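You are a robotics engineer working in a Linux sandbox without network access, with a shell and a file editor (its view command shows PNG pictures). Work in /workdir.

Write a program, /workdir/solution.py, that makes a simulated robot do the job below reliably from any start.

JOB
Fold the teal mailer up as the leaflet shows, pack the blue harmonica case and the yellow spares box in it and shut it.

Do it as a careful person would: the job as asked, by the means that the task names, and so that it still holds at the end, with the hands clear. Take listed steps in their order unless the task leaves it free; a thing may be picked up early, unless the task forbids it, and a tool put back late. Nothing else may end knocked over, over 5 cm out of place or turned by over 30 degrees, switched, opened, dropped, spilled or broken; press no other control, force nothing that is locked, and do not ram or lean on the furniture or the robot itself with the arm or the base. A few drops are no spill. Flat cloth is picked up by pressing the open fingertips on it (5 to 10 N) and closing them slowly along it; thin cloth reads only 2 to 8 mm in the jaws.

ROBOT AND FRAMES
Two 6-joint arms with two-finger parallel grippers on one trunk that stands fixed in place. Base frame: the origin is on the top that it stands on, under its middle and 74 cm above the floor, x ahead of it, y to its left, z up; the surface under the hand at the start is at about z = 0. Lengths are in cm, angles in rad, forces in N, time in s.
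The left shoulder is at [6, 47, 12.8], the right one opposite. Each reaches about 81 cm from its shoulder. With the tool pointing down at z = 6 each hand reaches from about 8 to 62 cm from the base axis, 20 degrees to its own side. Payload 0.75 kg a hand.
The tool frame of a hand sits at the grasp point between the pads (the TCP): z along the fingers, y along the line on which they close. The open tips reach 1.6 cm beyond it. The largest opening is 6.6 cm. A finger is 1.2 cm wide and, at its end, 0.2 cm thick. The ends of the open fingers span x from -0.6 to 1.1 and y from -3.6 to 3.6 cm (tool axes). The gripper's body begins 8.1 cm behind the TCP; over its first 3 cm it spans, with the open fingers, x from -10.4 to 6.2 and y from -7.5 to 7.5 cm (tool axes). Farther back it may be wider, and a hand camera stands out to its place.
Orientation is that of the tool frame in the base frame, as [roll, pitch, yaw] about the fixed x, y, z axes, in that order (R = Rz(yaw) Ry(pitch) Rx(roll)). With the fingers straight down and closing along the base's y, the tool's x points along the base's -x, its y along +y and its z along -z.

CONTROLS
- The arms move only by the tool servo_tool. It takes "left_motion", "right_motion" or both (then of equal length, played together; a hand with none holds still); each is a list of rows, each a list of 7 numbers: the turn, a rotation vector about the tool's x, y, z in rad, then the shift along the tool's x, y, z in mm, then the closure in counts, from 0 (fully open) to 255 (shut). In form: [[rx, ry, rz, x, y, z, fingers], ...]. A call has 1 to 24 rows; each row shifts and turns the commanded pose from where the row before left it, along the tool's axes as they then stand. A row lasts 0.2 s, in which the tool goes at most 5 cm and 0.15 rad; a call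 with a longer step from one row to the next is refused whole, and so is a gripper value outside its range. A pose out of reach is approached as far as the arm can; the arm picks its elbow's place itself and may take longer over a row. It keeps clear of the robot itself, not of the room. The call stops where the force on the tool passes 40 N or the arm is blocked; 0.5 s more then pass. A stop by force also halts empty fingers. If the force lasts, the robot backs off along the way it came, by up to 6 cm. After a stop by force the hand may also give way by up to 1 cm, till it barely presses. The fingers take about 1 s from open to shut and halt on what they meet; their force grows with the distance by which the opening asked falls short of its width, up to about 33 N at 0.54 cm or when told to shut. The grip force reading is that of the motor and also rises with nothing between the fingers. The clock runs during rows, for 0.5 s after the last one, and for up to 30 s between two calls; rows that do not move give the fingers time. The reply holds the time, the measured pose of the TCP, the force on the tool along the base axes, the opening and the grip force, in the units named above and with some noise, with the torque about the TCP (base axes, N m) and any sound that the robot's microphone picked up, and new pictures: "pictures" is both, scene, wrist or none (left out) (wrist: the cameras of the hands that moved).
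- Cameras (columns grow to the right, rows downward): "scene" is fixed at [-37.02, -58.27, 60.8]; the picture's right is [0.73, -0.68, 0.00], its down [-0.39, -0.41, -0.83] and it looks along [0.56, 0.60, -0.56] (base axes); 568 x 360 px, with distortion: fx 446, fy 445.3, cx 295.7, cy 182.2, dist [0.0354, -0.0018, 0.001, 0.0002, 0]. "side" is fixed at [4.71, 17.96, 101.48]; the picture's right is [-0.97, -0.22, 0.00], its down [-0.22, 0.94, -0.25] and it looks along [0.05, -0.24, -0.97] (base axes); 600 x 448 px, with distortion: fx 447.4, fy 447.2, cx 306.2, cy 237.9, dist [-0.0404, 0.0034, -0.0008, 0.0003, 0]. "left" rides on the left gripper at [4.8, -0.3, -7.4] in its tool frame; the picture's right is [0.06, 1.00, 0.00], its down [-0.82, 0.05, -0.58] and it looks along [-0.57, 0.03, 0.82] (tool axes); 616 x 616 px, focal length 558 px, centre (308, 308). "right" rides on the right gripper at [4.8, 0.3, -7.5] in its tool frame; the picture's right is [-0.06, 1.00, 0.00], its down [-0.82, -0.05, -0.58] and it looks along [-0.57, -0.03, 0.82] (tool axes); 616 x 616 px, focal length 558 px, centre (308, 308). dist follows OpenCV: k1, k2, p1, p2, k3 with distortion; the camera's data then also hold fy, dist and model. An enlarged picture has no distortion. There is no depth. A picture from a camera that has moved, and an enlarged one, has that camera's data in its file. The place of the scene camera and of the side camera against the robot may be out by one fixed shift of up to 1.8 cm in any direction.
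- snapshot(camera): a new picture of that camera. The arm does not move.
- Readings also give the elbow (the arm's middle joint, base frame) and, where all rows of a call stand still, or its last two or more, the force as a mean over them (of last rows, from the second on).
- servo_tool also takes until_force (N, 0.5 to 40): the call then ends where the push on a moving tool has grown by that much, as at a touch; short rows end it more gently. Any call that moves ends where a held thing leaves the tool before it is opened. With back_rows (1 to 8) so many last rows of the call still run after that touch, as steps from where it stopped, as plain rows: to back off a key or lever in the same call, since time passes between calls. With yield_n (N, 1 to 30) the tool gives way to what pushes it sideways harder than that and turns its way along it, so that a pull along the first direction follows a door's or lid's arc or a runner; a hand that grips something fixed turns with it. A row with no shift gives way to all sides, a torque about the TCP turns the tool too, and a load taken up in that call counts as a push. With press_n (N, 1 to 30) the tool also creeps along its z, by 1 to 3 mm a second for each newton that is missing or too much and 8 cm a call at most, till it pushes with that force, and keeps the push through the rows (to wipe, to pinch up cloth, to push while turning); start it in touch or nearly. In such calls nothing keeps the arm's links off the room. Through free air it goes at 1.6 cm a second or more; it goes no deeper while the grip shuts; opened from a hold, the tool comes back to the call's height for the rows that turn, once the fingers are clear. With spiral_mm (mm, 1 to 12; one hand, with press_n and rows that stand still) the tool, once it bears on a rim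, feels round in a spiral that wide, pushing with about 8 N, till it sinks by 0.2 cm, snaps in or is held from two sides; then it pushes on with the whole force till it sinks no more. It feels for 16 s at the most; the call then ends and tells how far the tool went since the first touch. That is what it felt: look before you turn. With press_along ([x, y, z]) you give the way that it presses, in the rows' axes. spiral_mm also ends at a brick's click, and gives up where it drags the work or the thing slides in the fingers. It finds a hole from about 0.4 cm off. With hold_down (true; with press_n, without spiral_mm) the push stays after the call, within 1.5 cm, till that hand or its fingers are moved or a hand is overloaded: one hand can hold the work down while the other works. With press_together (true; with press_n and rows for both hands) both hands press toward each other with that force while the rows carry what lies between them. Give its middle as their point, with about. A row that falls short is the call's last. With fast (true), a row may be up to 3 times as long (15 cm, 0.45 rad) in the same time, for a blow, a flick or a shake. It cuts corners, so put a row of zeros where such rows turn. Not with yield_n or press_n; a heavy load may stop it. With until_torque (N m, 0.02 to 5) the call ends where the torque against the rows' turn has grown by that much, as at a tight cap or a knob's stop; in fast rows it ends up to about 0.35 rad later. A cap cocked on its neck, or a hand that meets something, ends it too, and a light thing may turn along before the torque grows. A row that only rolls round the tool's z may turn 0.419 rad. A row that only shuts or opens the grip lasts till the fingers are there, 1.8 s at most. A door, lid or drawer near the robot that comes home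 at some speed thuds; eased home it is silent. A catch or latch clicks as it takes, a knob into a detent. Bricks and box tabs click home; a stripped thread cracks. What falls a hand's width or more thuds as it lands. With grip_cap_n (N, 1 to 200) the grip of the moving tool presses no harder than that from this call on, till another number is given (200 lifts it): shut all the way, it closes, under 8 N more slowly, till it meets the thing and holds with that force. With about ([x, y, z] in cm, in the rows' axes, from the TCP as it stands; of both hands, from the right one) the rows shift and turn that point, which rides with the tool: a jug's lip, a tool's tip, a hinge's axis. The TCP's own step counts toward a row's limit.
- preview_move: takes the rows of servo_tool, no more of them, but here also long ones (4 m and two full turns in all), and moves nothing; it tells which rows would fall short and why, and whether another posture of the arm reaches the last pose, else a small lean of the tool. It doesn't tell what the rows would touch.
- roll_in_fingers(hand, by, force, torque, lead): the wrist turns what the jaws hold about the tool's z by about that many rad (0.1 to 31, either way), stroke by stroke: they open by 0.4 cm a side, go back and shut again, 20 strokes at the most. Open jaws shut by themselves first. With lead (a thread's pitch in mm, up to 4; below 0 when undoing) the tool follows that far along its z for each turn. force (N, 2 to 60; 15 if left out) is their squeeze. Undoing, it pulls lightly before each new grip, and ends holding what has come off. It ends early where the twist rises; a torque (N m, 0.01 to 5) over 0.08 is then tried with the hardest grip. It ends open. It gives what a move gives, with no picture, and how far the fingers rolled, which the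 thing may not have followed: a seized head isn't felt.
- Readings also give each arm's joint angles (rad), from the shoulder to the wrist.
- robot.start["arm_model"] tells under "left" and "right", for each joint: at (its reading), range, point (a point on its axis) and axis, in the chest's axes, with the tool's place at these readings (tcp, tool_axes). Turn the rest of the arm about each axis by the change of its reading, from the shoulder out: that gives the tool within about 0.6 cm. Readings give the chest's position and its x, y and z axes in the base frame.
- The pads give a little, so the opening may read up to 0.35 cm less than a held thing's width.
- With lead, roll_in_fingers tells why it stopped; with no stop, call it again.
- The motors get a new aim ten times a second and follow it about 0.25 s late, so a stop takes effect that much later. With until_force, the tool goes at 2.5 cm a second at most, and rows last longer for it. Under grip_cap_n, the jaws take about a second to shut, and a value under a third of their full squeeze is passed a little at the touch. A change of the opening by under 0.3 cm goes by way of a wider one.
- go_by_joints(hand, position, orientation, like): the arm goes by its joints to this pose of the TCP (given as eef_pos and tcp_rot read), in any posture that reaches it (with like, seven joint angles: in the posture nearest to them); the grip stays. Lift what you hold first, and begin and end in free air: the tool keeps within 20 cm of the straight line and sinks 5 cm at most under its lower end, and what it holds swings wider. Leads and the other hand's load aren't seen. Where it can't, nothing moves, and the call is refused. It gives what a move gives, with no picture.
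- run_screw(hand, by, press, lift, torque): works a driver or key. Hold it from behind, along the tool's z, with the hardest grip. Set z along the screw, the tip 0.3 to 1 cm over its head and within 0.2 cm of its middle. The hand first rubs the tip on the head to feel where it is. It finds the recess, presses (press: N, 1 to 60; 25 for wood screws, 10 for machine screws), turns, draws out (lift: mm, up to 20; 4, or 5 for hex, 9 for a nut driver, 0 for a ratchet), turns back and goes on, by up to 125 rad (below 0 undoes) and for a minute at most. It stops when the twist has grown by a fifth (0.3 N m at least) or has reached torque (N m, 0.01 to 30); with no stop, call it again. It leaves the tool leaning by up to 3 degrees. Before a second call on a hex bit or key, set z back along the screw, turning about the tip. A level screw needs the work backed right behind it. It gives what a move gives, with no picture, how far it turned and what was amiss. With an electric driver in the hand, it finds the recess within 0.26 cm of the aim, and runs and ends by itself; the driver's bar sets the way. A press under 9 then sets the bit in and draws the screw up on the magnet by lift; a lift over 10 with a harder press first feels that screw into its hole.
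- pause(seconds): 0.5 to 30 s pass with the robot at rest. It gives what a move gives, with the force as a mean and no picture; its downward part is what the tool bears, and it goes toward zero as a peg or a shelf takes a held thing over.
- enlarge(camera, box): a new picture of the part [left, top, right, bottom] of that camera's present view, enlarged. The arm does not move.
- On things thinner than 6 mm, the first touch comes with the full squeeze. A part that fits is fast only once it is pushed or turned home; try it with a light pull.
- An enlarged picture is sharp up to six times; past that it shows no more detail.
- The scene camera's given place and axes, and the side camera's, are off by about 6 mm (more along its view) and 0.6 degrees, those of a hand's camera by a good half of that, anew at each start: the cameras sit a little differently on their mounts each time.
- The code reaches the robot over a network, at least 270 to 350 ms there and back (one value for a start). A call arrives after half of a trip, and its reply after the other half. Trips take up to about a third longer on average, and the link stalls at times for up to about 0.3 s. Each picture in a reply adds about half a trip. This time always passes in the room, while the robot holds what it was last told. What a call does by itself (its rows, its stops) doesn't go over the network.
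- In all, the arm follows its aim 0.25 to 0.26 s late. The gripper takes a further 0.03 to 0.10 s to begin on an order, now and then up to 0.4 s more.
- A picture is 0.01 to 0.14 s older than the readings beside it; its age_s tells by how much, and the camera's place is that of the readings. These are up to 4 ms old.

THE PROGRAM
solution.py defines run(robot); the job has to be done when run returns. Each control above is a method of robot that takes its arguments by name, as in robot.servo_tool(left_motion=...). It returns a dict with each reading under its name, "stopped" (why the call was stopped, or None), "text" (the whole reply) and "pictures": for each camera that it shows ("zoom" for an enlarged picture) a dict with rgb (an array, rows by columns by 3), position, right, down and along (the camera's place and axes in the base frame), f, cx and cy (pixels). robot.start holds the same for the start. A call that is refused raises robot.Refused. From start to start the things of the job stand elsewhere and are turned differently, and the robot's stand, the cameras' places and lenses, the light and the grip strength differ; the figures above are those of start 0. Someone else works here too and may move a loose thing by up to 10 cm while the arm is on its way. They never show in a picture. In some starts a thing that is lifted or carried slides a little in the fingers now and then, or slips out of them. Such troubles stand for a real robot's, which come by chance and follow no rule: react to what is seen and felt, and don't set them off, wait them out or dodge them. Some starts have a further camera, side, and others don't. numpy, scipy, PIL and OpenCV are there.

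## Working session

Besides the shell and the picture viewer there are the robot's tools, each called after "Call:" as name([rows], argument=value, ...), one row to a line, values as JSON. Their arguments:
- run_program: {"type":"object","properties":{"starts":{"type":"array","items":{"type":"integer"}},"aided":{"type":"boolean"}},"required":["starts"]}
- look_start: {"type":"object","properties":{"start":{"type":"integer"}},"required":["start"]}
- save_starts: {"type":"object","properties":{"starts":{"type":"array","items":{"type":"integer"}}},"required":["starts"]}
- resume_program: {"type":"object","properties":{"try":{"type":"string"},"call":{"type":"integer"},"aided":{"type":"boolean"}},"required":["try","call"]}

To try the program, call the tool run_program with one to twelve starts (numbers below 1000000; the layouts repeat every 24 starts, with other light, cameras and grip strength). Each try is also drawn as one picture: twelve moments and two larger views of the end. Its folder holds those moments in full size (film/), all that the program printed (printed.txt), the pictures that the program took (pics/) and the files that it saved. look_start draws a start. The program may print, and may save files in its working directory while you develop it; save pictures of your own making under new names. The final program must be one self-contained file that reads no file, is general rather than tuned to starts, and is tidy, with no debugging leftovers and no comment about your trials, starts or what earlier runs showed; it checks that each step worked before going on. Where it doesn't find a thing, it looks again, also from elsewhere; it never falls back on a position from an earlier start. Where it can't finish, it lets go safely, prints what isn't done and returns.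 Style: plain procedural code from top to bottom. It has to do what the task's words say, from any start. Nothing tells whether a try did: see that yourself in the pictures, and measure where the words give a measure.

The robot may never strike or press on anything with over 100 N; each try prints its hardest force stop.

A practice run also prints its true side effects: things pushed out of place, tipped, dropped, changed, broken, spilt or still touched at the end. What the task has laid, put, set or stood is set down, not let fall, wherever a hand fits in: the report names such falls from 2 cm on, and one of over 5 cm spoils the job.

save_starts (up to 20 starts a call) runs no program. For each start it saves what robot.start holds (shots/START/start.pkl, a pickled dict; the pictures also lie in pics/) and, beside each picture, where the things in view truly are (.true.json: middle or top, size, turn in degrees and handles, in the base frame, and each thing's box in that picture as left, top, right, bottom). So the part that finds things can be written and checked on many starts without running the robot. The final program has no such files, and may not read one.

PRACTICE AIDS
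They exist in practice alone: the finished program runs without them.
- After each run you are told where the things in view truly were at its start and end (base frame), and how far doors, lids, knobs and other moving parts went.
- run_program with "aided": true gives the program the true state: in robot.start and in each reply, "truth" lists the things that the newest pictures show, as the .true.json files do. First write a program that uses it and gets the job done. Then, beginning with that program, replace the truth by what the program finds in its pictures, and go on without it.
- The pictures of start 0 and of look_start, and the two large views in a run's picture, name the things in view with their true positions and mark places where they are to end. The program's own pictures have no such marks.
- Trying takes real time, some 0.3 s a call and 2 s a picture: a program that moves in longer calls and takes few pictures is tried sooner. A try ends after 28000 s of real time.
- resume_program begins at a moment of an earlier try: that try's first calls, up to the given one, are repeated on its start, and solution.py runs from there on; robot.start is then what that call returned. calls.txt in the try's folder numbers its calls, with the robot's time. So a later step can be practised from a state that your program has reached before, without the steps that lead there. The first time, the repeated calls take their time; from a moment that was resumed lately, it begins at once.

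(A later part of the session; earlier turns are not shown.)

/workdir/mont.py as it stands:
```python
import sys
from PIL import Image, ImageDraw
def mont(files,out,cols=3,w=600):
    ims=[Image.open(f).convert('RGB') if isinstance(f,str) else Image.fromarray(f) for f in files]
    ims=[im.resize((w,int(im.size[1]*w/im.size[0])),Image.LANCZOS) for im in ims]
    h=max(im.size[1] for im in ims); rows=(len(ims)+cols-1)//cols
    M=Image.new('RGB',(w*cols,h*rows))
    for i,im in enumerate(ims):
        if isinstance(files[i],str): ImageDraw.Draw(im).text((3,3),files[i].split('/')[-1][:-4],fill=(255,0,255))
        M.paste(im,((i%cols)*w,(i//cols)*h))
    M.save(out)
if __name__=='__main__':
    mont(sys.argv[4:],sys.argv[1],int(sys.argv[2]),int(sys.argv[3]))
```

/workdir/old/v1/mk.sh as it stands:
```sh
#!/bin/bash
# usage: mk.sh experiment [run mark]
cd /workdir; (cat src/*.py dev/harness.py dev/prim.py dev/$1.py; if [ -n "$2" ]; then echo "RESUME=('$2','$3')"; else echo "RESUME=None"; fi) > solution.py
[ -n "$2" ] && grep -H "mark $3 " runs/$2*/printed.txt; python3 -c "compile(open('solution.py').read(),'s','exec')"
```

View /workdir/v/a.png

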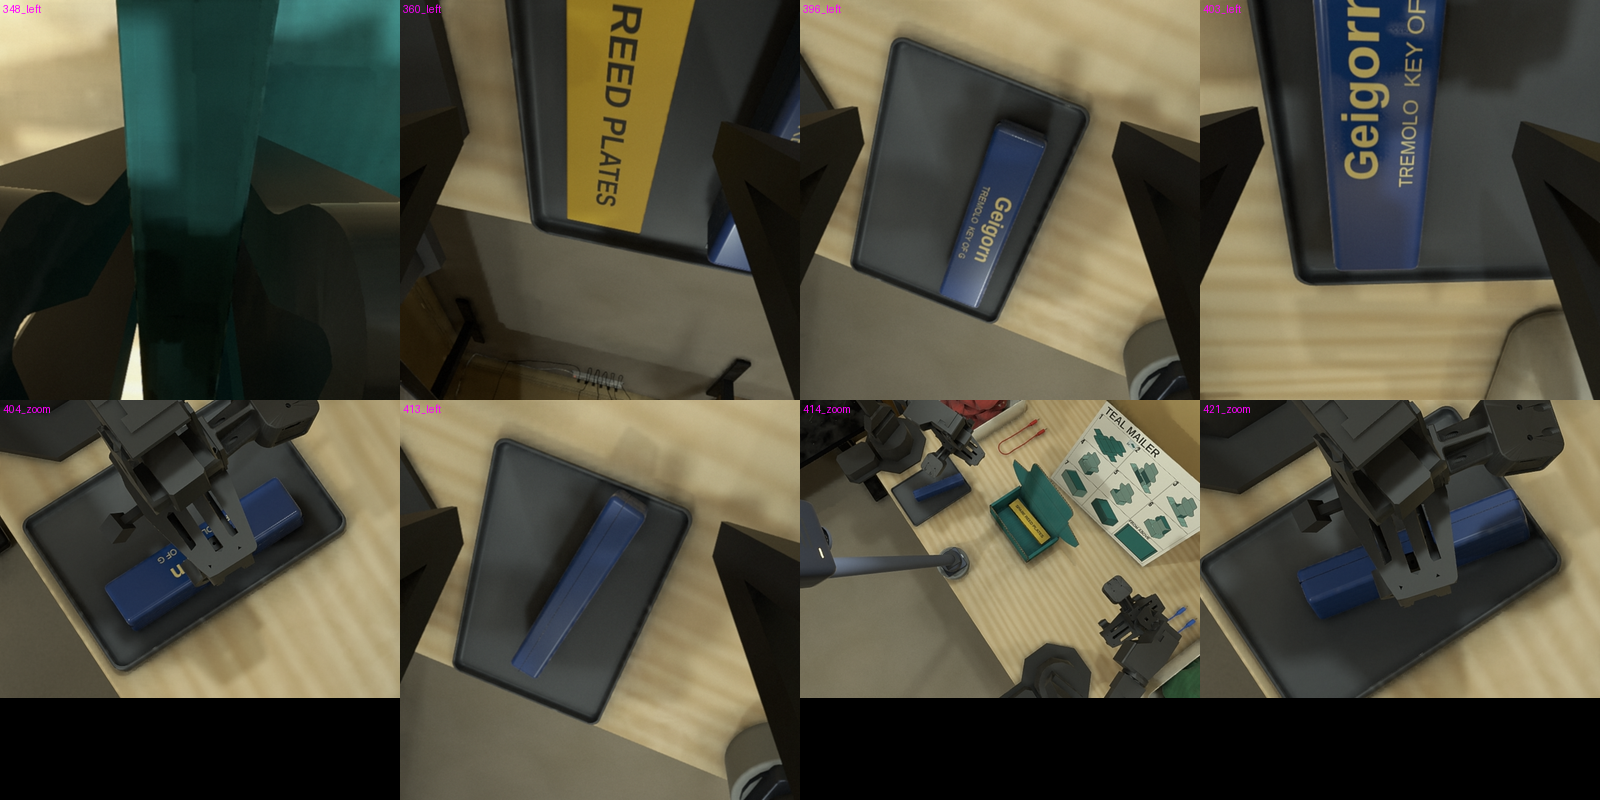

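```bash
cd /workdir && cat src/g_hold.py; ls runs/069_start166/pics | grep png | tr '\n' ' '
```

```text
# ---------------------------------------------------------------- holding the card and lifting its flaps

END = {'back': 1, 'front': -1}


def pin(robot, hand, spot, R, opening, reading=24):
    """Press the card onto the bench at that spot."""
    travel(robot, hand, aim_at((*spot, 1.5), R, opening))
    settle(robot, hand, within=0.4)
    touch = 0.4 + 0.5 * np.hypot(*R[:2, 2])
    move(robot, {hand: [aim_at((*spot, touch), R, opening, (0, 0, -force)) for force in (0, 7)]}, speed=3)
    bear_down(robot, hand, reading)


def slide(robot, hands, place, *folds):
    stations = np.linspace(KNOWN['place'], place, 4)[1:]
    move(robot, {hand: [carried(hand, station) for station in stations] for hand in hands}, speed=6)
    KNOWN['place'] = vec(*place)
    look(robot, *folds)


def flap_aim(flap, angle, beyond, elevation, opening, up=0.0, force=0):
    """The outer fingertip that far beyond the free edge of a flap (crease point, direction, length, tool's roll)."""
    crease, azimuth, length, roll = flap
    R = lean(azimuth, elevation, roll)
    way = vec(cosd(azimuth) * cosd(angle), sind(azimuth) * cosd(angle), sind(angle))
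    return aim_at(vec(*crease, 0.05 + up) + (length + beyond) * way, R, opening, (0, 0, -force), -np.sign(R[2, 1]))


def shut(aim):
    return aim[0], aim[1], 0.0, aim[3]


def pry(robot, hand, flap):
    """Feel for the bench beside a flat flap, press one fingertip against its edge and swing it up; it stays a little raised."""
    travel(robot, hand, flap_aim(flap, 0, 1.2, 80, OPEN, 3))
    move(robot, {hand: [flap_aim(flap, 0, 1.2, 80, OPEN, 1)]})
    settle(robot, hand, within=0.25)
    move(robot, {hand: [flap_aim(flap, 0, 1.2, 80, OPEN, 0, force) for force in (0, 9)]}, speed=3)
    bench = np.clip(hand_pose(hand)[0][2] - ARM[hand]['aim'][0][2] + 0.1, -0.8, 0.5)
    at = lambda angle, beyond, opening, up=0.0, force=0: flap_aim(flap, angle, beyond, 80, opening, bench + up, force)
    move(robot, {hand: [at(0, 1.1, OPEN, 0.4), at(0, 0.8, OPEN, 0, 3), at(0, -0.1, OPEN, 0, 2)]}, speed=3)
    move(robot, {hand: [shut(at(0, -0.3, 5, 0, force)) for force in (2, 2, 2, 1, 1, 0)]}, speed=1, grip_cap_n=6)
    move(robot, {hand: [shut(at(a, a / 150 - 0.35, 5)) for a in (3, 12, 24, 36, 48, 50, 50, 50)]})
    move(robot, {hand: [at(50, 0.7, OPEN)] * 2}, speed=5, grip_cap_n=200)


def pick_up_flap(robot, hand, flap, pinch):
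    """Pry the flap, slip a finger under it, raise it and pinch it."""
    for _ in range(6):
        pry(robot, hand, flap)
        move(robot, {hand: [flap_aim(flap, 0, 1.1, 48, OPEN, up) for up in (3, 0.45)]}, by_joints=True)
        settle(robot, hand, within=0.25)
        under = [flap_aim(flap, a, -1.1, 48, OPEN, 0.45 * (a == 0)) for a in (0, 20, 35, 48)]
        if move(robot, {hand: under + [flap_aim(flap, 48, -2.4, 50, 3.5)]}, speed=4):
            move(robot, {hand: pinch()}, speed=3)
            if width(hand) > 0.1:
                return
        look(robot)
    raise Failed('a flap does not come up from the bench')


# ---------------------------------------------------------------- front and back walls

def square_up(robot):
    """Drag the blank by its middle to where both hands reach it, and turn it straight between them."""
    place, leans = vec(9, -17.5, 0), {'left': lean(80, 52, 0), 'right': lean(-80, 85, 0)}
    approach(robot, lambda: {'right': aim_at((7.5, 0, 3), leans['right'])})
    for _ in range(8):
        heading = KNOWN['place'][2]
        centred = place + (7.5 - 7.5 * cosd(heading), -7.5 * sind(heading) - min(abs(heading) / 10, 2), heading)
        if np.all(np.abs(KNOWN['place'] - place) < (1, 1, 4)):
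            break
        if abs(heading) < 4 or np.linalg.norm(centred - KNOWN['place']) > 3:
            goal, spots = centred, {'right': (7.5, 0)}
        else:
            goal, spots = place, {'right': (9, -8.5), 'left': (9, 8.5)}
        for hand, spot in spots.items():
            pin(robot, hand, spot, leans[hand], 0, 21)
        slide(robot, spots, goal + 0.15 * (goal - KNOWN['place']))
        move(robot, {hand: [shifted(hand), shifted(hand, (0, 0, 2))] for hand in spots}, speed=4)
    need(np.all(np.abs(KNOWN['place'] - place) < (3, 3, 12)), 'the blank does not slide')


def ear_grip(wall, ear, slant=40, opening=0.0, finger=0):
    """The left hand on the left back ear, with the back wall and the ear at those angles."""
    R, t = panel_frames({'back': wall, 'left back ear': ear})['left back ear']
    return aim_at(t + R @ (9, 12.8, -0.25 * abs(finger)), R @ lean(90 - slant, 0, 90), opening, finger=finger)


def pin_right_side(robot):
    pin(robot, 'right', (1, -17.3), lean(-55 - KNOWN['place'][2], 52, 0), 0, 22)


def raise_back_wall(robot):
    """Lift the wall by its ear, carry the blank forward by it, and bend the wall far over so that it stays up."""
    travel(robot, 'left', aim_at((9, 17, 8), lean(90, 65, 90), OPEN))
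    pin(robot, 'right', (9.5, -5), lean(-90, 65, 0), OPEN)
    look(robot)
    under = -np.sign(lean(90, 45, 90)[2, 1])
    pick_up_flap(robot, 'left', ((9, EAR_V), 90, 5.2, 90), lambda: [ear_grip(0, 55, 0, 3.5, under)]
                 + [ear_grip(0, 55, 40, w, under) for w in (3.5, 2.5, 1.5, 0.6)] + [ear_grip(0, 55)] * 3)
    travel(robot, 'right', aim_at((12, -19, 7), lean(-60, 60, 0), OPEN))
    move(robot, {'left': [ear_grip(a, 55 - a / 6.5) for a in range(5, 66, 5)]}, speed=4)

    KNOWN['place'] = led_to = vec(27.8, -18, 8)
    move(robot, {'left': [ear_grip(65, ear) for ear in range(45, -1, -5)], 'right': [shifted('right', (0, -2, 6))]}, speed=8)
    swung = lambda a, opening=0: ear_grip(a, np.interp(a, (65, 90, 110, 130, 150), (0, -15, -32, -45, -50)), 40, opening)
    move(robot, {'left': [swung(a) for a in range(68, 161, 4)]}, speed=5)
    KNOWN.update({'back': 143, 'left back ear': -40, 'place': led_to + (-2.8, 0.6, -11)})
    look(robot, 'back', 'left back ear')
    need(width('left') > 0.1 and KNOWN['back'] > 120, 'the back wall slipped from the fingers')

    behind = lambda a, up: aim_at(on_panel('back', {'back': a}, (HALF_U + 5.8, -4, -0.25)) + (0, 0, up), lean(-60, 65, -30))
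    travel(robot, 'right', behind(KNOWN['back'] - 2, 2))
    move(robot, {'right': [behind(157, 0)]}, speed=3)
    robot.pause(seconds=3)
    move(robot, {'right': [behind(143, 3)]}, speed=6)
    pin_right_side(robot)

    lies_at = KNOWN['place']
    KNOWN['place'] = led_to + 0.36 * (lies_at - led_to)
    move(robot, {'left': [swung(a) for a in range(152, 127, -4)]}, speed=5, grip_cap_n=10)
    move(robot, {'left': [swung(a) for a in range(124, 107, -4)]}, speed=5, grip_cap_n=4)
    easing = [swung(a, w) for a, w in ((106, 0.6), (102, 1), (98, 1.5), (94, 2), (90, 3), (90, 4))]
    move(robot, {'left': easing + [drawn_back(easing[-1], 5)]}, speed=5, grip_cap_n=200)
    KNOWN.update({'back': 86, 'left back ear': -10, 'right back ear': -15, 'place': lies_at})
    look(robot, 'back', 'lid', 'left back ear', 'right back ear')
    need(KNOWN['back'] > 70, 'the back wall does not stay up')


def front_push(angle, force=0, gap=0.0):
    """The right hand's shut tips on the outside of the front wall, just below its edge."""
    way, steep = lambda a: vec(-cosd(a), 0, sind(a)), max(angle, 70)
    point = (-HALF_U, 8, CARD / 2) + WALL * way(angle) - 1.3 * way(steep) + (0.3 + gap) * way(steep - 90)
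    point[2] = max(point[2], 0.7)
    return aim_at(point, lean(208, np.interp(angle, (40, 100), (45, 54)), 60), 0, force * way(angle + 90))


def draw_forward(robot):
    """Drag the blank by its flat sides till the right hand has room in front of it. The left hand stays on it."""
    for _ in range(5):
        pin(robot, 'left', (0, 13.5), lean(90, 43, 0), OPEN)
        if np.all(np.abs(KNOWN['place'] - (28, -19.5, 3)) < (2.2, 2, 5)):
            return
        pin_right_side(robot)
        slide(robot, HANDS, (28, -20.5, 4))
    raise Failed('the blank does not slide')


def raise_front_wall(robot):
    for _ in range(8):
        if KNOWN['front'] < 15:
            draw_forward(robot)
            pry(robot, 'right', ((-HALF_U, 8.6), 180, WALL, 90))
            KNOWN['front'] = 20
        else:
            start = int(KNOWN['front'])
            pin(robot, 'left', (1, 16), lean(90, 45, 0), OPEN)
            travel(robot, 'right', front_push(start + 7, gap=2.5))
            move(robot, {'right': [front_push(start - 8, gap=1)]}, speed=6)
            settle(robot, 'right', within=0.3)
            move(robot, {'right': [front_push(a) for a in range(start - 8, 150, 5)] + [front_push(150, 7)]}, speed=6)
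            robot.pause(seconds=6)
            move(robot, {'right': [front_push(a) for a in range(150, 84, -10)] + [front_push(80, gap=1.5)]}, speed=8)
            KNOWN.update({'front': 87, 'left front ear': -12, 'right front ear': -12})
        look(robot, 'front', 'back', 'lid')
        if KNOWN['front'] > 74:
            return
    raise Failed('the front wall does not stay up')


# ---------------------------------------------------------------- ears and side walls

# The tool's lean while it sweeps an ear in, at the ear's angles -30, 5, 40, 75, 110 and 150.
SWEEP = {'left back': [(70, 45, -40), (90, 40, -15), (95, 45, 0), (95, 50, 20), (120, 50, 10), (140, 50, -10)],
         'left front': [(85, 47, -15), (82, 42, -5), (82, 40, 15), (82, 40, 10), (85, 35, 20), (85, 32, 30)],
         'right back': [(-100, 45, 40), (-90, 35, 10), (-85, 35, 10), (-100, 35, 0), (-110, 35, -15), (-120, 35, -15)],
         'right front': [(-85, 45, 15), (-85, 40, 5), (-90, 40, -15), (-90, 40, -10), (-95, 35, -20), (-85, 32, -30)]}


def ear_push(hand, wall, angle, aside=0):
    ear = f'{hand} {wall} ear'
    R = lean(*[np.interp(angle, (-30, 5, 40, 75, 110, 150), column) for column in zip(*SWEEP[f'{hand} {wall}'])])
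    height = np.interp(angle, (35, 95), (2, 3.5))
    yielded = min(KNOWN['back'], np.interp(angle, (20, 110), (90, 78)))
    point = on_panel(ear, {ear: angle, 'back': yielded}, (END[wall] * (HALF_U + height), SIDE[hand] * (EAR_V + 3.9), -0.5))
    return aim_at(point + (0, SIDE[hand] * aside, aside / 4), R)


def fold_ears(robot, hand):
    """Sweep each ear of that side far in; it springs back to about square."""
    ears = {wall: f'{hand} {wall} ear' for wall in END}
    for _ in range(4):
        travel(robot, hand, watching(hand))
        look(robot, 'back', 'lid', 'front', *ears.values())
        outside = [wall for wall, ear in ears.items() if KNOWN[ear] < 68]
        if not outside:
            return
        for wall in outside:
            start = int(KNOWN[ears[wall]]) - 25
            travel(robot, hand, ear_push(hand, wall, start, 3.5))
            move(robot, {hand: [ear_push(hand, wall, a) for a in (*range(start, 150, 10), 150)]}, speed=6)
            robot.pause(seconds=3)
            move(robot, {hand: [ear_push(hand, wall, a) for a in range(140, 59, -20)]}, speed=8)
            KNOWN[ears[wall]] = 82
    raise Failed(f'the {hand} ears do not stay in')


def side_grip(hand, outer, bend, opening=0.0):
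    """The hand on the inner wall's end; while it is open, its lower finger lies against the card."""
    s, folds = SIDE[hand], {hand + ' outer': outer, hand + ' top': bend / 2, hand + ' inner': bend / 2}
    R, loose = lean(90 * s, outer + bend, 90 * s), opening > 0
    return aim_at(on_panel(hand + ' inner', folds, (-3, 23.1 * s, -0.25 * loose)), R, opening, finger=-np.sign(R[2, 1]) * loose)


def pick_up_side(robot, hand):
    s = SIDE[hand]
    pick_up_flap(robot, hand, ((-3, 18.3 * s), 90 * s, 7.35, 90 * s),
                 lambda: [side_grip(hand, 0, 50, w) for w in (3.5, 2.5, 1.5, 0.6, 0, 0, 0)])


def lift_side(robot, hand):
    """Bend the pinched side up far enough for a finger to get behind it."""
    move(robot, {hand: [side_grip(hand, a, 50 - a / 2) for a in (*range(5, 70, 5), *[70] * 10)]}, speed=6)
    tip, R, _, push = side_grip(hand, 45, 22)
    lowering = [side_grip(hand, 60, 18), side_grip(hand, 50, 20)] + [(tip, R, w, push) for w in (0, 2.5, 2.5, 2.5)]
    move(robot, {hand: lowering + [drawn_back(lowering[-1], 4)]}, speed=6)
    KNOWN.update({hand + ' outer': 38, hand + ' top': 20})
    look(robot, hand + ' outer', hand + ' top')
    need(KNOWN[hand + ' outer'] > 20, f'the {hand} side does not stay raised')


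def nudge_back_wall(robot):
    """Set the back wall upright, so that its ear lies low enough for the side to roll over it."""
    behind = lambda a: aim_at(on_panel('back', {'back': a}, (HALF_U + 11.5, 10.5, -0.45)), lean(60, 40, -50))
    for target in (92, 100, 110):
        travel(robot, 'left', behind(min(58, KNOWN['back'] - 15)))
        move(robot, {'left': [behind(75), behind(target)]}, speed=4)
        move(robot, {'left': [behind(70)]}, speed=6)
        KNOWN['back'] = 86
        look(robot, 'back', 'lid', 'left outer')
        if KNOWN['back'] > 82:
            return


def roll_push(hand, outer, bend, reach=None, gap=0.25):
    """One fingertip on the inner wall's back, that far from its crease; in the end the other is outside the outer wall."""
    s, top = SIDE[hand], min(0.6 * bend, 80)
    folds = {hand + ' outer': outer, hand + ' top': top, hand + ' inner': bend - top}
    point = on_panel(hand + ' inner', folds, (-1.3, s * (18.3 + (reach or np.interp(bend, (100, 170), (5.2, 6)))), -gap))
    R = lean(90 * s, 62 if reach else np.interp(bend, (95, 145), (62, 90)), -90 * s)
    opening = np.interp(outer, (40, 80), (0, OPEN)) if reach else min(OPEN, 10.6 - s * point[1])
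    return aim_at(point, R, opening, finger=-np.sign(s * R[1, 1]))


def cradle(hand, outer, aside=0):
    """The outer finger under a side that has sprung open again, the other over its bent inner wall."""
    s = SIDE[hand]
    point = on_panel(hand + ' outer', {hand + ' outer': outer}, (-1.3, s * np.interp(outer, (60, 90), (16.2, 14.5)), -0.3))
    R = lean(90 * s, np.interp(outer, (60, 90), (53, 64)), -90 * s)
    return aim_at(point + (0, s * aside, aside / 4), R, OPEN, finger=np.sign(s * R[1, 1]))


def wall_foot(hand, z=1.3, opening=0.0, elevation=90, force=0):
    s = SIDE[hand]
    return aim_at((-1.3, 10.05 * s, z), lean(90 * s, elevation, -90 * s), opening, (0, 0, -force))


def pinch_wall_foot(robot, hand):
    travel(robot, hand, wall_foot(hand, 9.5, 5))
    move(robot, {hand: [wall_foot(hand, 1.5, 5)]}, speed=8)
    settle(robot, hand, within=0.25)
    move(robot, {hand: [wall_foot(hand, 1.4)] * 5})


def roll_over(robot, hand):
    """Raise the outer wall and roll the inner one over the ears; a push close to the narrow top bends its crease too."""
    if hand == 'left':
        nudge_back_wall(robot)
    outer = KNOWN[hand + ' outer']
    if KNOWN[hand + ' top'] + KNOWN[hand + ' inner'] > 72:
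        travel(robot, hand, cradle(hand, min(outer, 55) - 5, 4))
        way = [cradle(hand, a) for a in np.linspace(min(outer, 55) - 5, 90, 6)]
    else:
        travel(robot, hand, roll_push(hand, 13, 0, 7))
        way = [roll_push(hand, 22, 10, 3)] + [roll_push(hand, a, 30, 1.2) for a in range(40, 91, 10)]
        way += [roll_push(hand, 90, a, reach) for a, reach in ((50, 1.3), (70, 1.5), (90, 1.8), (110, 2.2), (115, 3.4))]
    return (move(robot, {hand: way}, speed=5)
            and move(robot, {hand: [roll_push(hand, 90, a) for a in range(110, 151, 10)]}, speed=3)
            and move(robot, {hand: [roll_push(hand, 90, a) for a in range(155, 176, 5)] + [wall_foot(hand)] * 3}, speed=2))


def roll_side(robot, hand):
    """Roll the side over, squeeze and rock it so that its tabs click into their slots, and press them home from above."""
    s, outer, LAST['heard'] = SIDE[hand], hand + ' outer', ''
    on_top = lambda z, force=0: aim_at((-2, 9.8 * s, z), lean(90 * s, 85, -45 * s), 0, (0, 0, -force))
    for _ in range(4):
        if KNOWN[outer] > 78:
            pinch_wall_foot(robot, hand)
        if KNOWN[outer] > 78 or roll_over(robot, hand):
            move(robot, {hand: [wall_foot(hand, 1.1, 0, a, 6) for a in (97, 88, 97, 90)]}, speed=2)
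        opened = shifted(hand, opening=5)
        move(robot, {hand: [opened] * 4 + [drawn_back(opened, 8.5)]}, speed=8)
        if 'click' not in LAST['heard']:
            KNOWN.update({outer: 70, hand + ' top': 50, hand + ' inner': 70})
            travel(robot, hand, drawn_back(watching(hand), 8))
            look(robot, outer, hand + ' top', hand + ' inner')
            if KNOWN[outer] <= 78:
                continue
        KNOWN.update({f'{hand} {name}': 90 for name in ('outer', 'top', 'inner', 'back ear', 'front ear')})
        travel(robot, hand, on_top(9))
        look(robot, 'back')
        move(robot, {hand: [on_top(8.5)]})
        settle(robot, hand, within=0.2)
        move(robot, {hand: [on_top(7.6)] + [on_top(7.6, force) for force in (4, 8, 12, 12, 12, 12)]}, speed=3)
        move(robot, {hand: [on_top(7.6), on_top(9.5)]}, speed=4)
        if 'click' in LAST['heard']:
            return
    raise Failed(f'the tabs of the {hand} wall do not go home')


def build_left_wall(robot):
    front = lambda z, opening, out=0: aim_at((-HALF_U - out, -5.5, z), lean(-90, 70, 180), opening)
    travel(robot, 'right', front(9.5, 3.5, 0.6))
    move(robot, {'right': [front(5, 3.5, 0.4), front(4.8, 3.5)]}, speed=6)
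    settle(robot, 'right', within=0.2)
    move(robot, {'right': [front(4.8, w) for w in (2.5, 1.5, 0.6, 0, 0)] + [front(4.6, 0)]})
    need(width('right') > 0.1, 'the front wall is not in the fingers')
    KNOWN['front'] = 90
    travel(robot, 'left', watching('left'))
    slide(robot, ['right'], (23, -17, 0))
    fold_ears(robot, 'left')
    pick_up_side(robot, 'left')
    lift_side(robot, 'left')
    roll_side(robot, 'left')
    pinch_wall_foot(robot, 'left')
    need(0.5 < width('left') < 1.3, 'the left wall is not in the fingers')
    move(robot, {'left': [wall_foot('left', force=5)] * 2})
    move(robot, {'right': [shifted('right', opening=3.5)] * 4 + [shifted('right', (0, -2, 7), 3.5)]})


def build_right_wall(robot):
    """The left hand holds the finished wall, and tips the mailer a little so that the flat side's edge can be caught."""
    look(robot, 'back', 'front')
    slide(robot, ['left'], (26, -3, 6))
    fold_ears(robot, 'right')
    move(robot, {'left': [wall_foot('left', elevation=86, force=2)] * 2})
    pick_up_side(robot, 'right')
    move(robot, {'left': [wall_foot('left', force=5)] * 2})
    lift_side(robot, 'right')
    slide(robot, ['left'], (26, -3, -10))
    roll_side(robot, 'right')
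    park(robot, 'right')
    slide(robot, ['left'], (24.5, -1.5, 0), 'back', 'front')
    move(robot, {'left': [shifted('left', opening=4)] * 3 + [shifted('left', (-0.7, 0, 8.5), 4)]})
000_left.png 000_right.png 000_scene.png 000_side.png 006_zoom.png 007_zoom.png 011_right.png 014_right.png 016_right.png 019_right.png 021_right.png 024_right.png 031_left.png 034_left.png 036_left.png 039_left.png 041_left.png 044_left.png 046_zoom.png 047_right.png 048_left.png 049_zoom.png 053_zoom.png 054_right.png 055_left.png 056_zoom.png 064_zoom.png 065_right.png 066_left.png 067_zoom.png 081_zoom.png 082_right.png 084_left.png 085_zoom.png 093_zoom.png 094_right.png 095_left.png 096_zoom.png 108_zoom.png 109_right.png 110_left.png 111_zoom.png 123_zoom.png 124_right.png 125_left.png 126_zoom.png 133_zoom.png 134_right.png 135_left.png 136_zoom.png 155_zoom.png 156_right.png 157_left.png 159_zoom.png 172_zoom.png 173_right.png 174_left.png 175_zoom.png 189_zoom.png 190_right.png 191_left.png 192_zoom.png 204_zoom.png 205_right.png 206_left.png 207_zoom.png 225_zoom.png 226_right.png 227_left.png 228_zoom.png 242_zoom.png 243_right.png 244_left.png 245_zoom.png 254_zoom.png 255_right.png 256_left.png 257_zoom.png 259_zoom.png 260_right.png 261_left.png 262_zoom.png 275_zoom.png 276_right.png 277_left.png 278_zoom.png 292_zoom.png 293_right.png 294_left.png 295_zoom.png 301_zoom.png 302_right.png 303_left.png 304_zoom.png 313_zoom.png 314_right.png 315_left.png 316_zoom.png 320_zoom.png 321_right.png 322_left.png 323_zoom.png 332_zoom.png 333_right.png 334_left.png 335_zoom.png 339_zoom.png 340_right.png 341_left.png 343_zoom.png 351_zoom.png 352_right.png 353_left.png 354_zoom.png 359_zoom.png 360_right.png 361_left.png 362_zoom.png 370_zoom.png 371_right.png 372_left.png 373_zoom.png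 
```

```bash
cd /workdir && cat mk.sh seg.sh sum.sh; cat dev/harness.py; cat src/z_run.py
```

```text
#!/bin/bash
# usage: [UNTIL=step] [NOSIDE=1] [PEEK=0] mk.sh [mark run...]
cd /workdir; (cat src/*.py dev/harness.py; if [ -n "$1" ]; then echo "RESUME=1"; else echo "RESUME=None"; fi; echo "UNTIL='$UNTIL'; NOSIDE=${NOSIDE:-0}; PEEK=${PEEK:-1}"; [ -n "$EXTRA" ] && cat $EXTRA) > solution.py
[ -n "$2" ] && python3 mark.py "$@"; python3 -c "compile(open('solution.py').read(),'s','exec')"
#!/bin/bash
# usage: seg.sh run from to -> log between those call numbers, without quiet travels and settles
awk -v a=$2 -v b=$3 '/^[0-9]+ /{n=$1} n>=a && n<=b && NF' /workdir/runs/$1/printed.txt | grep -vE "${SKIP:-(/settle|/travel|/bear_down|/anchor):.* w [0-9.]* *$|^[0-9]+ t=[0-9.]+ [^ ]* *$|^  |^Trace|^<run}" | sed -E 's/ t=[0-9.]+//; s/(raise|build)_(back|front|left|right)_wall\///; s/ [a-z_]+\/([a-z_]+:)/ \1/' | cut -c1-${W:-200}
#!/bin/bash
# usage: sum.sh batch -> per try: marks reached and anything unusual
for d in /workdir/runs/$1_*; do echo "# $(basename $d) $(grep -c '=== mark' $d/printed.txt) steps"; grep -E "FAILED|REFUSED|stopped|out of reach|Error|thud|leant|BAD" $d/printed.txt | sed -E 's/ t=[0-9.]+//; s/(raise|build)_(back|front|left|right)_wall\///; s/ \| [lr] .* w [0-9.]+//; s/approached as far as the arm can: row [0-9]+//; s/; the commanded.*//' | cut -c1-${W:-170} | head -${N:-6}; done

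# ---- development harness
import pickle, copy, sys, traceback, time
np.set_printoptions(precision=2, suppress=True, linewidth=200)
TRUTH={}; LOG=[]; DEV={}
TN={'back wall':'back','front wall':'front','lid':'lid','tuck flap':'tuck'}
for s_ in HANDS:
    for a_,b_ in (('back ear',)*2,('front ear',)*2,('lid wing','wing'),('outer wall','outer'),('wall top','top'),('inner wall','inner')): TN[f'{s_} {a_}']=f'{s_} {b_}'
SHORT=lambda n:''.join(w[0] for w in n.split()).upper()
f1=lambda v,d=1:' '.join(f'{x:.{d}f}' for x in v)
def true_state():
    k={n:TRUTH['teal mailer '+a]['now'] for a,n in TN.items() if 'teal mailer '+a in TRUTH}
    if 'teal mailer' in TRUTH: t=TRUTH['teal mailer']; k['place']=vec(*t['centre'][:2],t['yaw']+90.); k['tilt']=(t['tilt'] or 0,t['centre'][2])
    for n in GOODS:
        if n in TRUTH: k[n]=vec(*TRUTH[n]['centre'],TRUTH[n]['yaw'],TRUTH[n]['tilt'] or 0)
    return k
def where():
    st=[fr for fr in traceback.extract_stack() if fr.name not in ('play','move','<listcomp>','<dictcomp>','<lambda>','call','where','run','main','<module>','look','wrapped') and fr.filename==where.__code__.co_filename]
    return '/'.join(fr.name for fr in st[-2:])+f':{st[-1].lineno}' if st else ''
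def slim(v):
    v={k:x for k,x in v.items() if k not in ('teal','bare','votes','cuts')}
    v['rgb']=cv2.imencode('.jpg',v['rgb'],[cv2.IMWRITE_JPEG_QUALITY,95,cv2.IMWRITE_JPEG_SAMPLING_FACTOR,cv2.IMWRITE_JPEG_SAMPLING_FACTOR_444])[1]; return v
class Logged:
    def __init__(s,robot,n=0): s.r=robot; s.start=robot.start; s.Refused=robot.Refused; s.n=n
    def __getattr__(s,name):
        f=getattr(s.r,name)
        def call(**kw):
            DEV['tag']=tag=where(); s.n+=1
            peek=PEEK and name=='servo_tool' and 'find_mailer' not in tag and 'park' not in tag and 'settle' not in tag and 'bear' not in tag and not DEV.get('dry')
            try: r=f(**kw,**({'pictures':'scene'} if peek else {}))
            except s.Refused as e: print(s.n,tag,'REFUSED',e); raise
            if name=='preview_move': print(s.n,'preview',r['text'][:20]); return r
            if r.get('pictures') and not peek:
                TRUTH.update({t['name']:t for t in r.get('truth',[])}); return r
            TRUTH.clear(); news=''
            if peek:
                TRUTH.update({t['name']:t for t in r.pop('truth',[])}); r['pictures']={}; old=DEV.setdefault('true',{})
                for k,v in true_state().items():
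                    lim={'place':(.3,.3,1.5),'tilt':(1.5,.25)}.get(k,(.3,.3,.3,4,4) if k in GOODS else 3.5)
                    if k in old and np.any(np.abs(np.subtract(v,old[k]))>lim): news+=f" {SHORT(k) if k in PANELS else k[:5]}:{f1(np.atleast_1d(v),0 if k in PANELS else 1)}"; old[k]=v
                    old.setdefault(k,v)
            LAST.update(r)
            LOG.append(dict(n=s.n,tag=tag,r=r,known=dict(KNOWN),arm=copy.deepcopy(ARM),kw=kw))
            line=f"{s.n} t={r.get('clock')} {tag}"; B,c=box_frame(KNOWN.get('place',(0,0,0)))
            for h in HANDS:
                if h+'_motion' in kw or kw.get('hand')==h:
                    p,R=hand_pose(h); e=B.T@(p-ARM[h]['aim'][0]); p=B.T@(p+0.3*R[:,0]-c)
                    line+=f" | {h[0]} {f1(p,1)} e {f1(e*10,0)} F {f1(r[h+'_ft_force'],0)} w {r[h+'_width']:.2f}"
            line+=(' >>'+news if news else '')+' '+' '.join(l for l in r['text'].split('\n') if not l.startswith(('left_','right_','chest','clock','stops so far','left joints','right joints')))
            if not DEV.get('quiet'): print(line.replace(' (the readings are from after the stop); the commanded pose is now the measured one','').replace('the force on the tool passed its limit at','force'))
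            return r
        return call
def watch(name,report):
    f=globals()[name]
    def wrapped(*a):
        before=dict(KNOWN); out=f(*a); T=true_state(); tag=where()
        LOG.append(dict(fit=name,tag=tag,before=before,after=dict(KNOWN),truth=T,out=out,aims={h:ARM[h]['aim'] for h in HANDS},args=[[slim(v) for v in x] if isinstance(x,list) and isinstance(x[0],dict) else x for x in a]))
        print(f'SEE{len(LOG)-1}',tag,report(a,out,T,before)); return out
    globals()[name]=wrapped
def card_report(a,out,T,before):
    s=('' if out else 'BAD ')+f"[{f1(KNOWN['place'])}] d {f1(KNOWN['place']-before['place'])}"+(f" err {f1(KNOWN['place']-T['place'])}" if 'place' in T else '')+f" fit {f1(DEV['fit'],0)}"
    if 'tilt' in T and (T['tilt'][0] or T['tilt'][1]>0.25): s+=f" TILT{T['tilt']}"
    for n in PANELS:
        if len(a)>1 and n in a[1] or n in T and abs(T[n]-KNOWN[n])>6 and not n.endswith(('top','inner')): s+=f" {SHORT(n)}={KNOWN[n]:.0f}/{T.get(n,np.nan):.0f}"
    if len(a)==1: s+=''.join(f"\n  CAL {h} {KNOWN[h+' arm']*np.repeat((57.3,1),(6,3))} {KNOWN[h+' camera']*np.repeat((1,57.3),3)}" for h in HANDS)
    return s
def goods_report(a,out,T,before):
    t=T.get(a[0]); s=f"{a[0][:6]} [{f1(out[0])}] area {out[1]:.0f}"
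    if t is not None:
        s+=f" err {f1(out[0][:2]-t[:2])} {(out[0][2]-t[3]+90)%180-90:.0f} z {t[2]} tilt {t[4]}"
        if 'place' in T: B,o=box_frame(T['place']); s+=f" inbox {f1((t[:3]-o)@B)}"
    return s
def _fit_edges(*a,f=fit_edges): DEV['fit']=f(*a); return DEV['fit']
fit_edges=_fit_edges
watch('fit_card',card_report); watch('calibrate',card_report); watch('fit_goods',goods_report)
def run(robot):
    robot=Logged(robot); first=0
    if RESUME:
        marks=pickle.load(open('/workdir/dev/marks.pkl','rb'))
        e=min(marks,key=lambda e:np.abs(np.subtract(e['joints'],[robot.start[h+'_joint angles'] for h in HANDS])).sum()+abs(e['clock']-robot.start['clock'])/500); print('resumed',e['run'],e['mark'])
        for k,v in e['state'].items(): globals()[k].update(v)
        LAST.update(robot.start); robot.n=e['n']; LOG.append(e); first=[f.__name__ for _,f in STEPS].index(e['mark'])+1
    else:
        wake(robot)
        if NOSIDE: CAMERAS.pop('side',None)
    try:
        for _,f in STEPS[first:]:
            f(robot)
            LOG.append(dict(mark=f.__name__,n=robot.n,state=copy.deepcopy({k:globals()[k] for k in ('ARM','KNOWN','CAMERAS')})))
            print(f'=== mark {f.__name__} at call {robot.n}')
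            if f.__name__==UNTIL: break
    except Exception as e: print('FAILED',e); traceback.print_exc(file=sys.stdout); DEV.get('dry') or let_go(robot)
    finally:
        if not DEV.get('dry'): pickle.dump(LOG,open('log.pkl','wb')); print('\n'*3000)


# ---------------------------------------------------------------- the job

STEPS = [('find the mailer', find_mailer),
         ('square the blank up', square_up),
         ('raise the back wall', raise_back_wall),
         ('raise the front wall', raise_front_wall),
         ('build the left wall', build_left_wall),
         ('build the right wall', build_right_wall),
         ('pack the goods', pack_goods),
         ("crease the lid's flaps", crease_lid_flaps),
         ('lead the wings in', lead_wings_in),
         ('shut the lid', shut_lid),
         ('take the hands away', park_hands)]


def let_go(robot):
    for hand in HANDS:
        opened = shifted(hand, opening=min(OPEN, width(hand) + 2))
        move(robot, {hand: [opened] * 4 + [drawn_back(opened, 6)]}, speed=6, grip_cap_n=200)
    park_hands(robot)


def run(robot):
    wake(robot)
    for done, (_, step) in enumerate(STEPS):
        try:
            step(robot)
        except (Failed, robot.Refused) as trouble:
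            print(f'Stopped: {trouble}. Not done:', ', '.join(what for what, _ in STEPS[done:]))
            let_go(robot)
            return
    print('The mailer is folded, packed and shut.')
```

```bash
cd /workdir && P=runs/069_start166/pics; python3 mont.py v/a.png 4 450 $P/275_zoom.png $P/292_zoom.png $P/301_zoom.png $P/313_zoom.png $P/278_zoom.png $P/295_zoom.png $P/304_zoom.png $P/316_zoom.png $P/320_zoom.png $P/332_zoom.png $P/351_zoom.png $P/370_zoom.png; ls runs/069_start163/pics | grep zoom.png | tr '\n' ' '
```

```text
006_zoom.png 008_zoom.png 045_zoom.png 048_zoom.png 051_zoom.png 054_zoom.png 061_zoom.png 065_zoom.png 083_zoom.png 086_zoom.png 094_zoom.png 097_zoom.png 118_zoom.png 121_zoom.png 137_zoom.png 140_zoom.png 150_zoom.png 153_zoom.png 172_zoom.png 175_zoom.png 188_zoom.png 191_zoom.png 200_zoom.png 203_zoom.png 205_zoom.png 208_zoom.png 221_zoom.png 224_zoom.png 239_zoom.png 242_zoom.png 247_zoom.png 250_zoom.png 259_zoom.png 263_zoom.png 267_zoom.png 270_zoom.png 279_zoom.png 282_zoom.png 287_zoom.png 290_zoom.png 298_zoom.png 302_zoom.png 304_zoom.png 307_zoom.png 323_zoom.png 326_zoom.png 340_zoom.png 343_zoom.png 345_zoom.png 348_zoom.png 351_zoom.png 354_zoom.png 367_zoom.png 370_zoom.png 387_zoom.png 390_zoom.png 393_zoom.png 396_zoom.png 408_zoom.png 412_zoom.png 419_zoom.png 422_zoom.png 425_zoom.png 428_zoom.png 431_zoom.png 434_zoom.png 443_zoom.png 446_zoom.png 462_zoom.png 465_zoom.png 467_zoom.png 470_zoom.png 503_zoom.png 506_zoom.png 514_zoom.png 517_zoom.png 520_zoom.png 523_zoom.png 529_zoom.png 532_zoom.png 553_zoom.png 556_zoom.png 561_zoom.png 564_zoom.png 569_zoom.png 572_zoom.png 581_zoom.png 584_zoom.png 595_zoom.png 598_zoom.png 600_zoom.png 603_zoom.png 617_zoom.png 620_zoom.png 625_zoom.png 628_zoom.png 638_zoom.png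 642_zoom.png 646_zoom.png 649_zoom.png 661_zoom.png 664_zoom.png 
```

View /workdir/v/a.png

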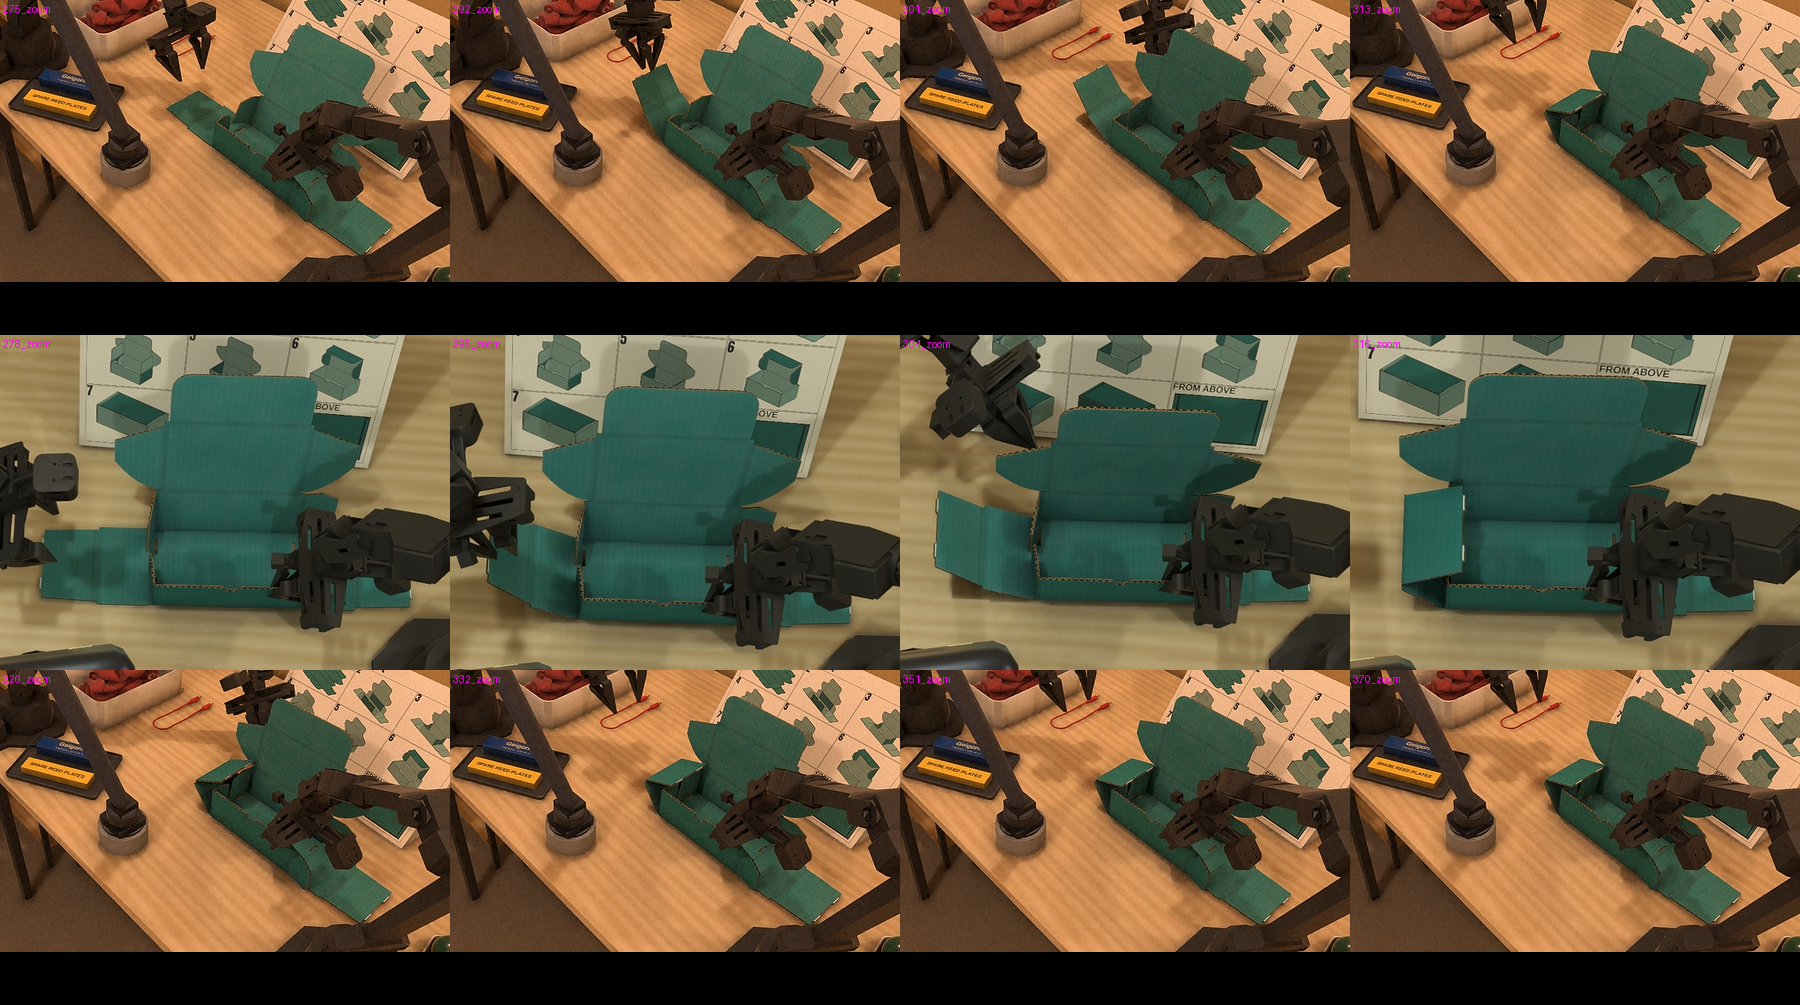

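```bash
cd /workdir && PEEK=0 ./mk.sh && tail -3 solution.py; cat src/b_card.py | head -120; cat mark.py
```

```text
        if not DEV.get('dry'): pickle.dump(LOG,open('log.pkl','wb')); print('\n'*3000)
RESUME=None
UNTIL=''; NOSIDE=0; PEEK=0

# ---------------------------------------------------------------- the card

CARD = 0.3
HALF_U, HALF_V, INNER_V, WALL = 5.65, 10.32, 9.47, 7.3
EAR_V, LID_V, LID_U, TUCK_U = 10.0, 9.2, 12.95, 23.92


def mirrored(half):
    return half + [(u, -v) for u, v in half[::-1]]


def oblong(u0, u1, v0, v1):
    return [(u0, v0), (u1, v0), (u1, v1), (u0, v1)]


def cut_panels():
    """name: (parent, point on the crease, axis of the crease, outline), all in the flat blank."""
    panels = {
        'floor': (None, None, None, oblong(-HALF_U, HALF_U, -HALF_V, HALF_V)),
        'front': ('floor', (-HALF_U, 0), (0, 1), mirrored(
            [(-HALF_U, EAR_V), (-LID_U, EAR_V), (-LID_U, 1.1), (-12.2, 0.8), (-11.85, 0.01)])),
        'back': ('floor', (HALF_U, 0), (0, -1), oblong(HALF_U, LID_U, -EAR_V, EAR_V)),
        'lid': ('back', (LID_U, 0), (0, -1), oblong(LID_U, TUCK_U, -LID_V, LID_V)),
        'tuck': ('lid', (TUCK_U, 0), (0, -1), mirrored(
            [(TUCK_U, 8.72), (28.2, 8.72), (29.1, 8.55), (29.85, 8.05), (30.35, 7.3), (30.52, 6.4)]))}
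    ear = [(5.95, EAR_V), (5.95, 14.8), (6.35, 15.2), (11.1, 15.2), (12.5, 12.8), (12.7, EAR_V)]
    wing = [(13.2, LID_V), (13.3, 10.1), (13.65, 11.1), (14.25, 12.2), (15.1, 13.3), (16.3, 14.45),
            (17.8, 15.55), (20.95, 15.55), (23.2, LID_V)]
    for side, s in SIDE.items():
        for name, parent, v, outline in (
                ('back ear', 'back', EAR_V, ear),
                ('front ear', 'front', EAR_V, [(-u, v) for u, v in ear]),
                ('wing', 'lid', LID_V, wing),
                ('outer', 'floor', HALF_V, oblong(-5.75, 5.75, HALF_V, 17.62)),
                ('top', side + ' outer', 17.62, oblong(-5.35, 5.35, 17.62, 18.3)),
                ('inner', side + ' top', 18.3, [(-5.33, 18.3), (5.33, 18.3), (5.05, 25.4), (-5.05, 25.4)])):
            panels[f'{side} {name}'] = (parent, (0, s * v), (s, 0), [(a, s * b) for a, b in outline])
    return panels


PANELS = cut_panels()
HULLS = {name: ConvexHull(panel[3]).equations for name, panel in PANELS.items()}

# What is known so far: the mailer's place (x, y, heading), the angle of each of its creases,
# each arm's errors (six joint zeros, then its foot's shift) and each camera's (shift, then turn).
KNOWN = {}


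def box_frame(place=None):
    x, y, heading = KNOWN['place'] if place is None else place
    return turn_z(np.radians(heading)), np.array([x, y, 0.])


def panel_frames(folds):
    """For each panel the turn and shift from the flat blank's mid-plane to the mailer's axes, with those folds changed."""
    frames = {'floor': (np.eye(3), np.array([0, 0, CARD / 2]))}
    for name, (parent, point, axis, _) in list(PANELS.items())[1:]:
        R, t = frames[parent]
        point = np.array([*point, 0.])
        H = turn(np.radians(folds.get(name, KNOWN[name])) * np.array([*axis, 0.]))
        frames[name] = (R @ H, t + R @ (point - H @ point))
    return frames


def on_panel(name, folds, point):
    R, t = panel_frames(folds)[name]
    return R @ point + t

"""mark.py mark run... : registers those moments for resuming, prints their call numbers"""
import pickle,sys,os
f='/workdir/dev/marks.pkl'; M=pickle.load(open(f,'rb')) if os.path.exists(f) else []
for run0 in sys.argv[2:]:
    run=run0.split('@')[0]
    L=pickle.load(open(f'/workdir/runs/{run}/log.pkl','rb'))
    if '@' in run0:
        k=[i for i,e in enumerate(L) if 'r' in e and e['n']==int(run0.split('@')[1])][0]; e=L[k]; k+=1
        L.insert(k,dict(mark=sys.argv[1],n=e['n'],state=dict(ARM=e['arm'],KNOWN=e['known'],CAMERAS=[m for m in L if 'mark' in m][0]['state']['CAMERAS'])))
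    else: k=[i for i,e in enumerate(L) if e.get('mark')==sys.argv[1]][-1]
    r=[e['r'] for e in L[:k] if 'r' in e][-1]
    M=[m for m in M if (m['run'],m['mark'])!=(run,sys.argv[1])][-19:]+[dict(L[k],run=run,clock=r['clock'],joints=[r[h+'_joint angles'] for h in ('left','right')])]
    print(run,L[k]['n'])
pickle.dump(M,open(f,'wb'))
```

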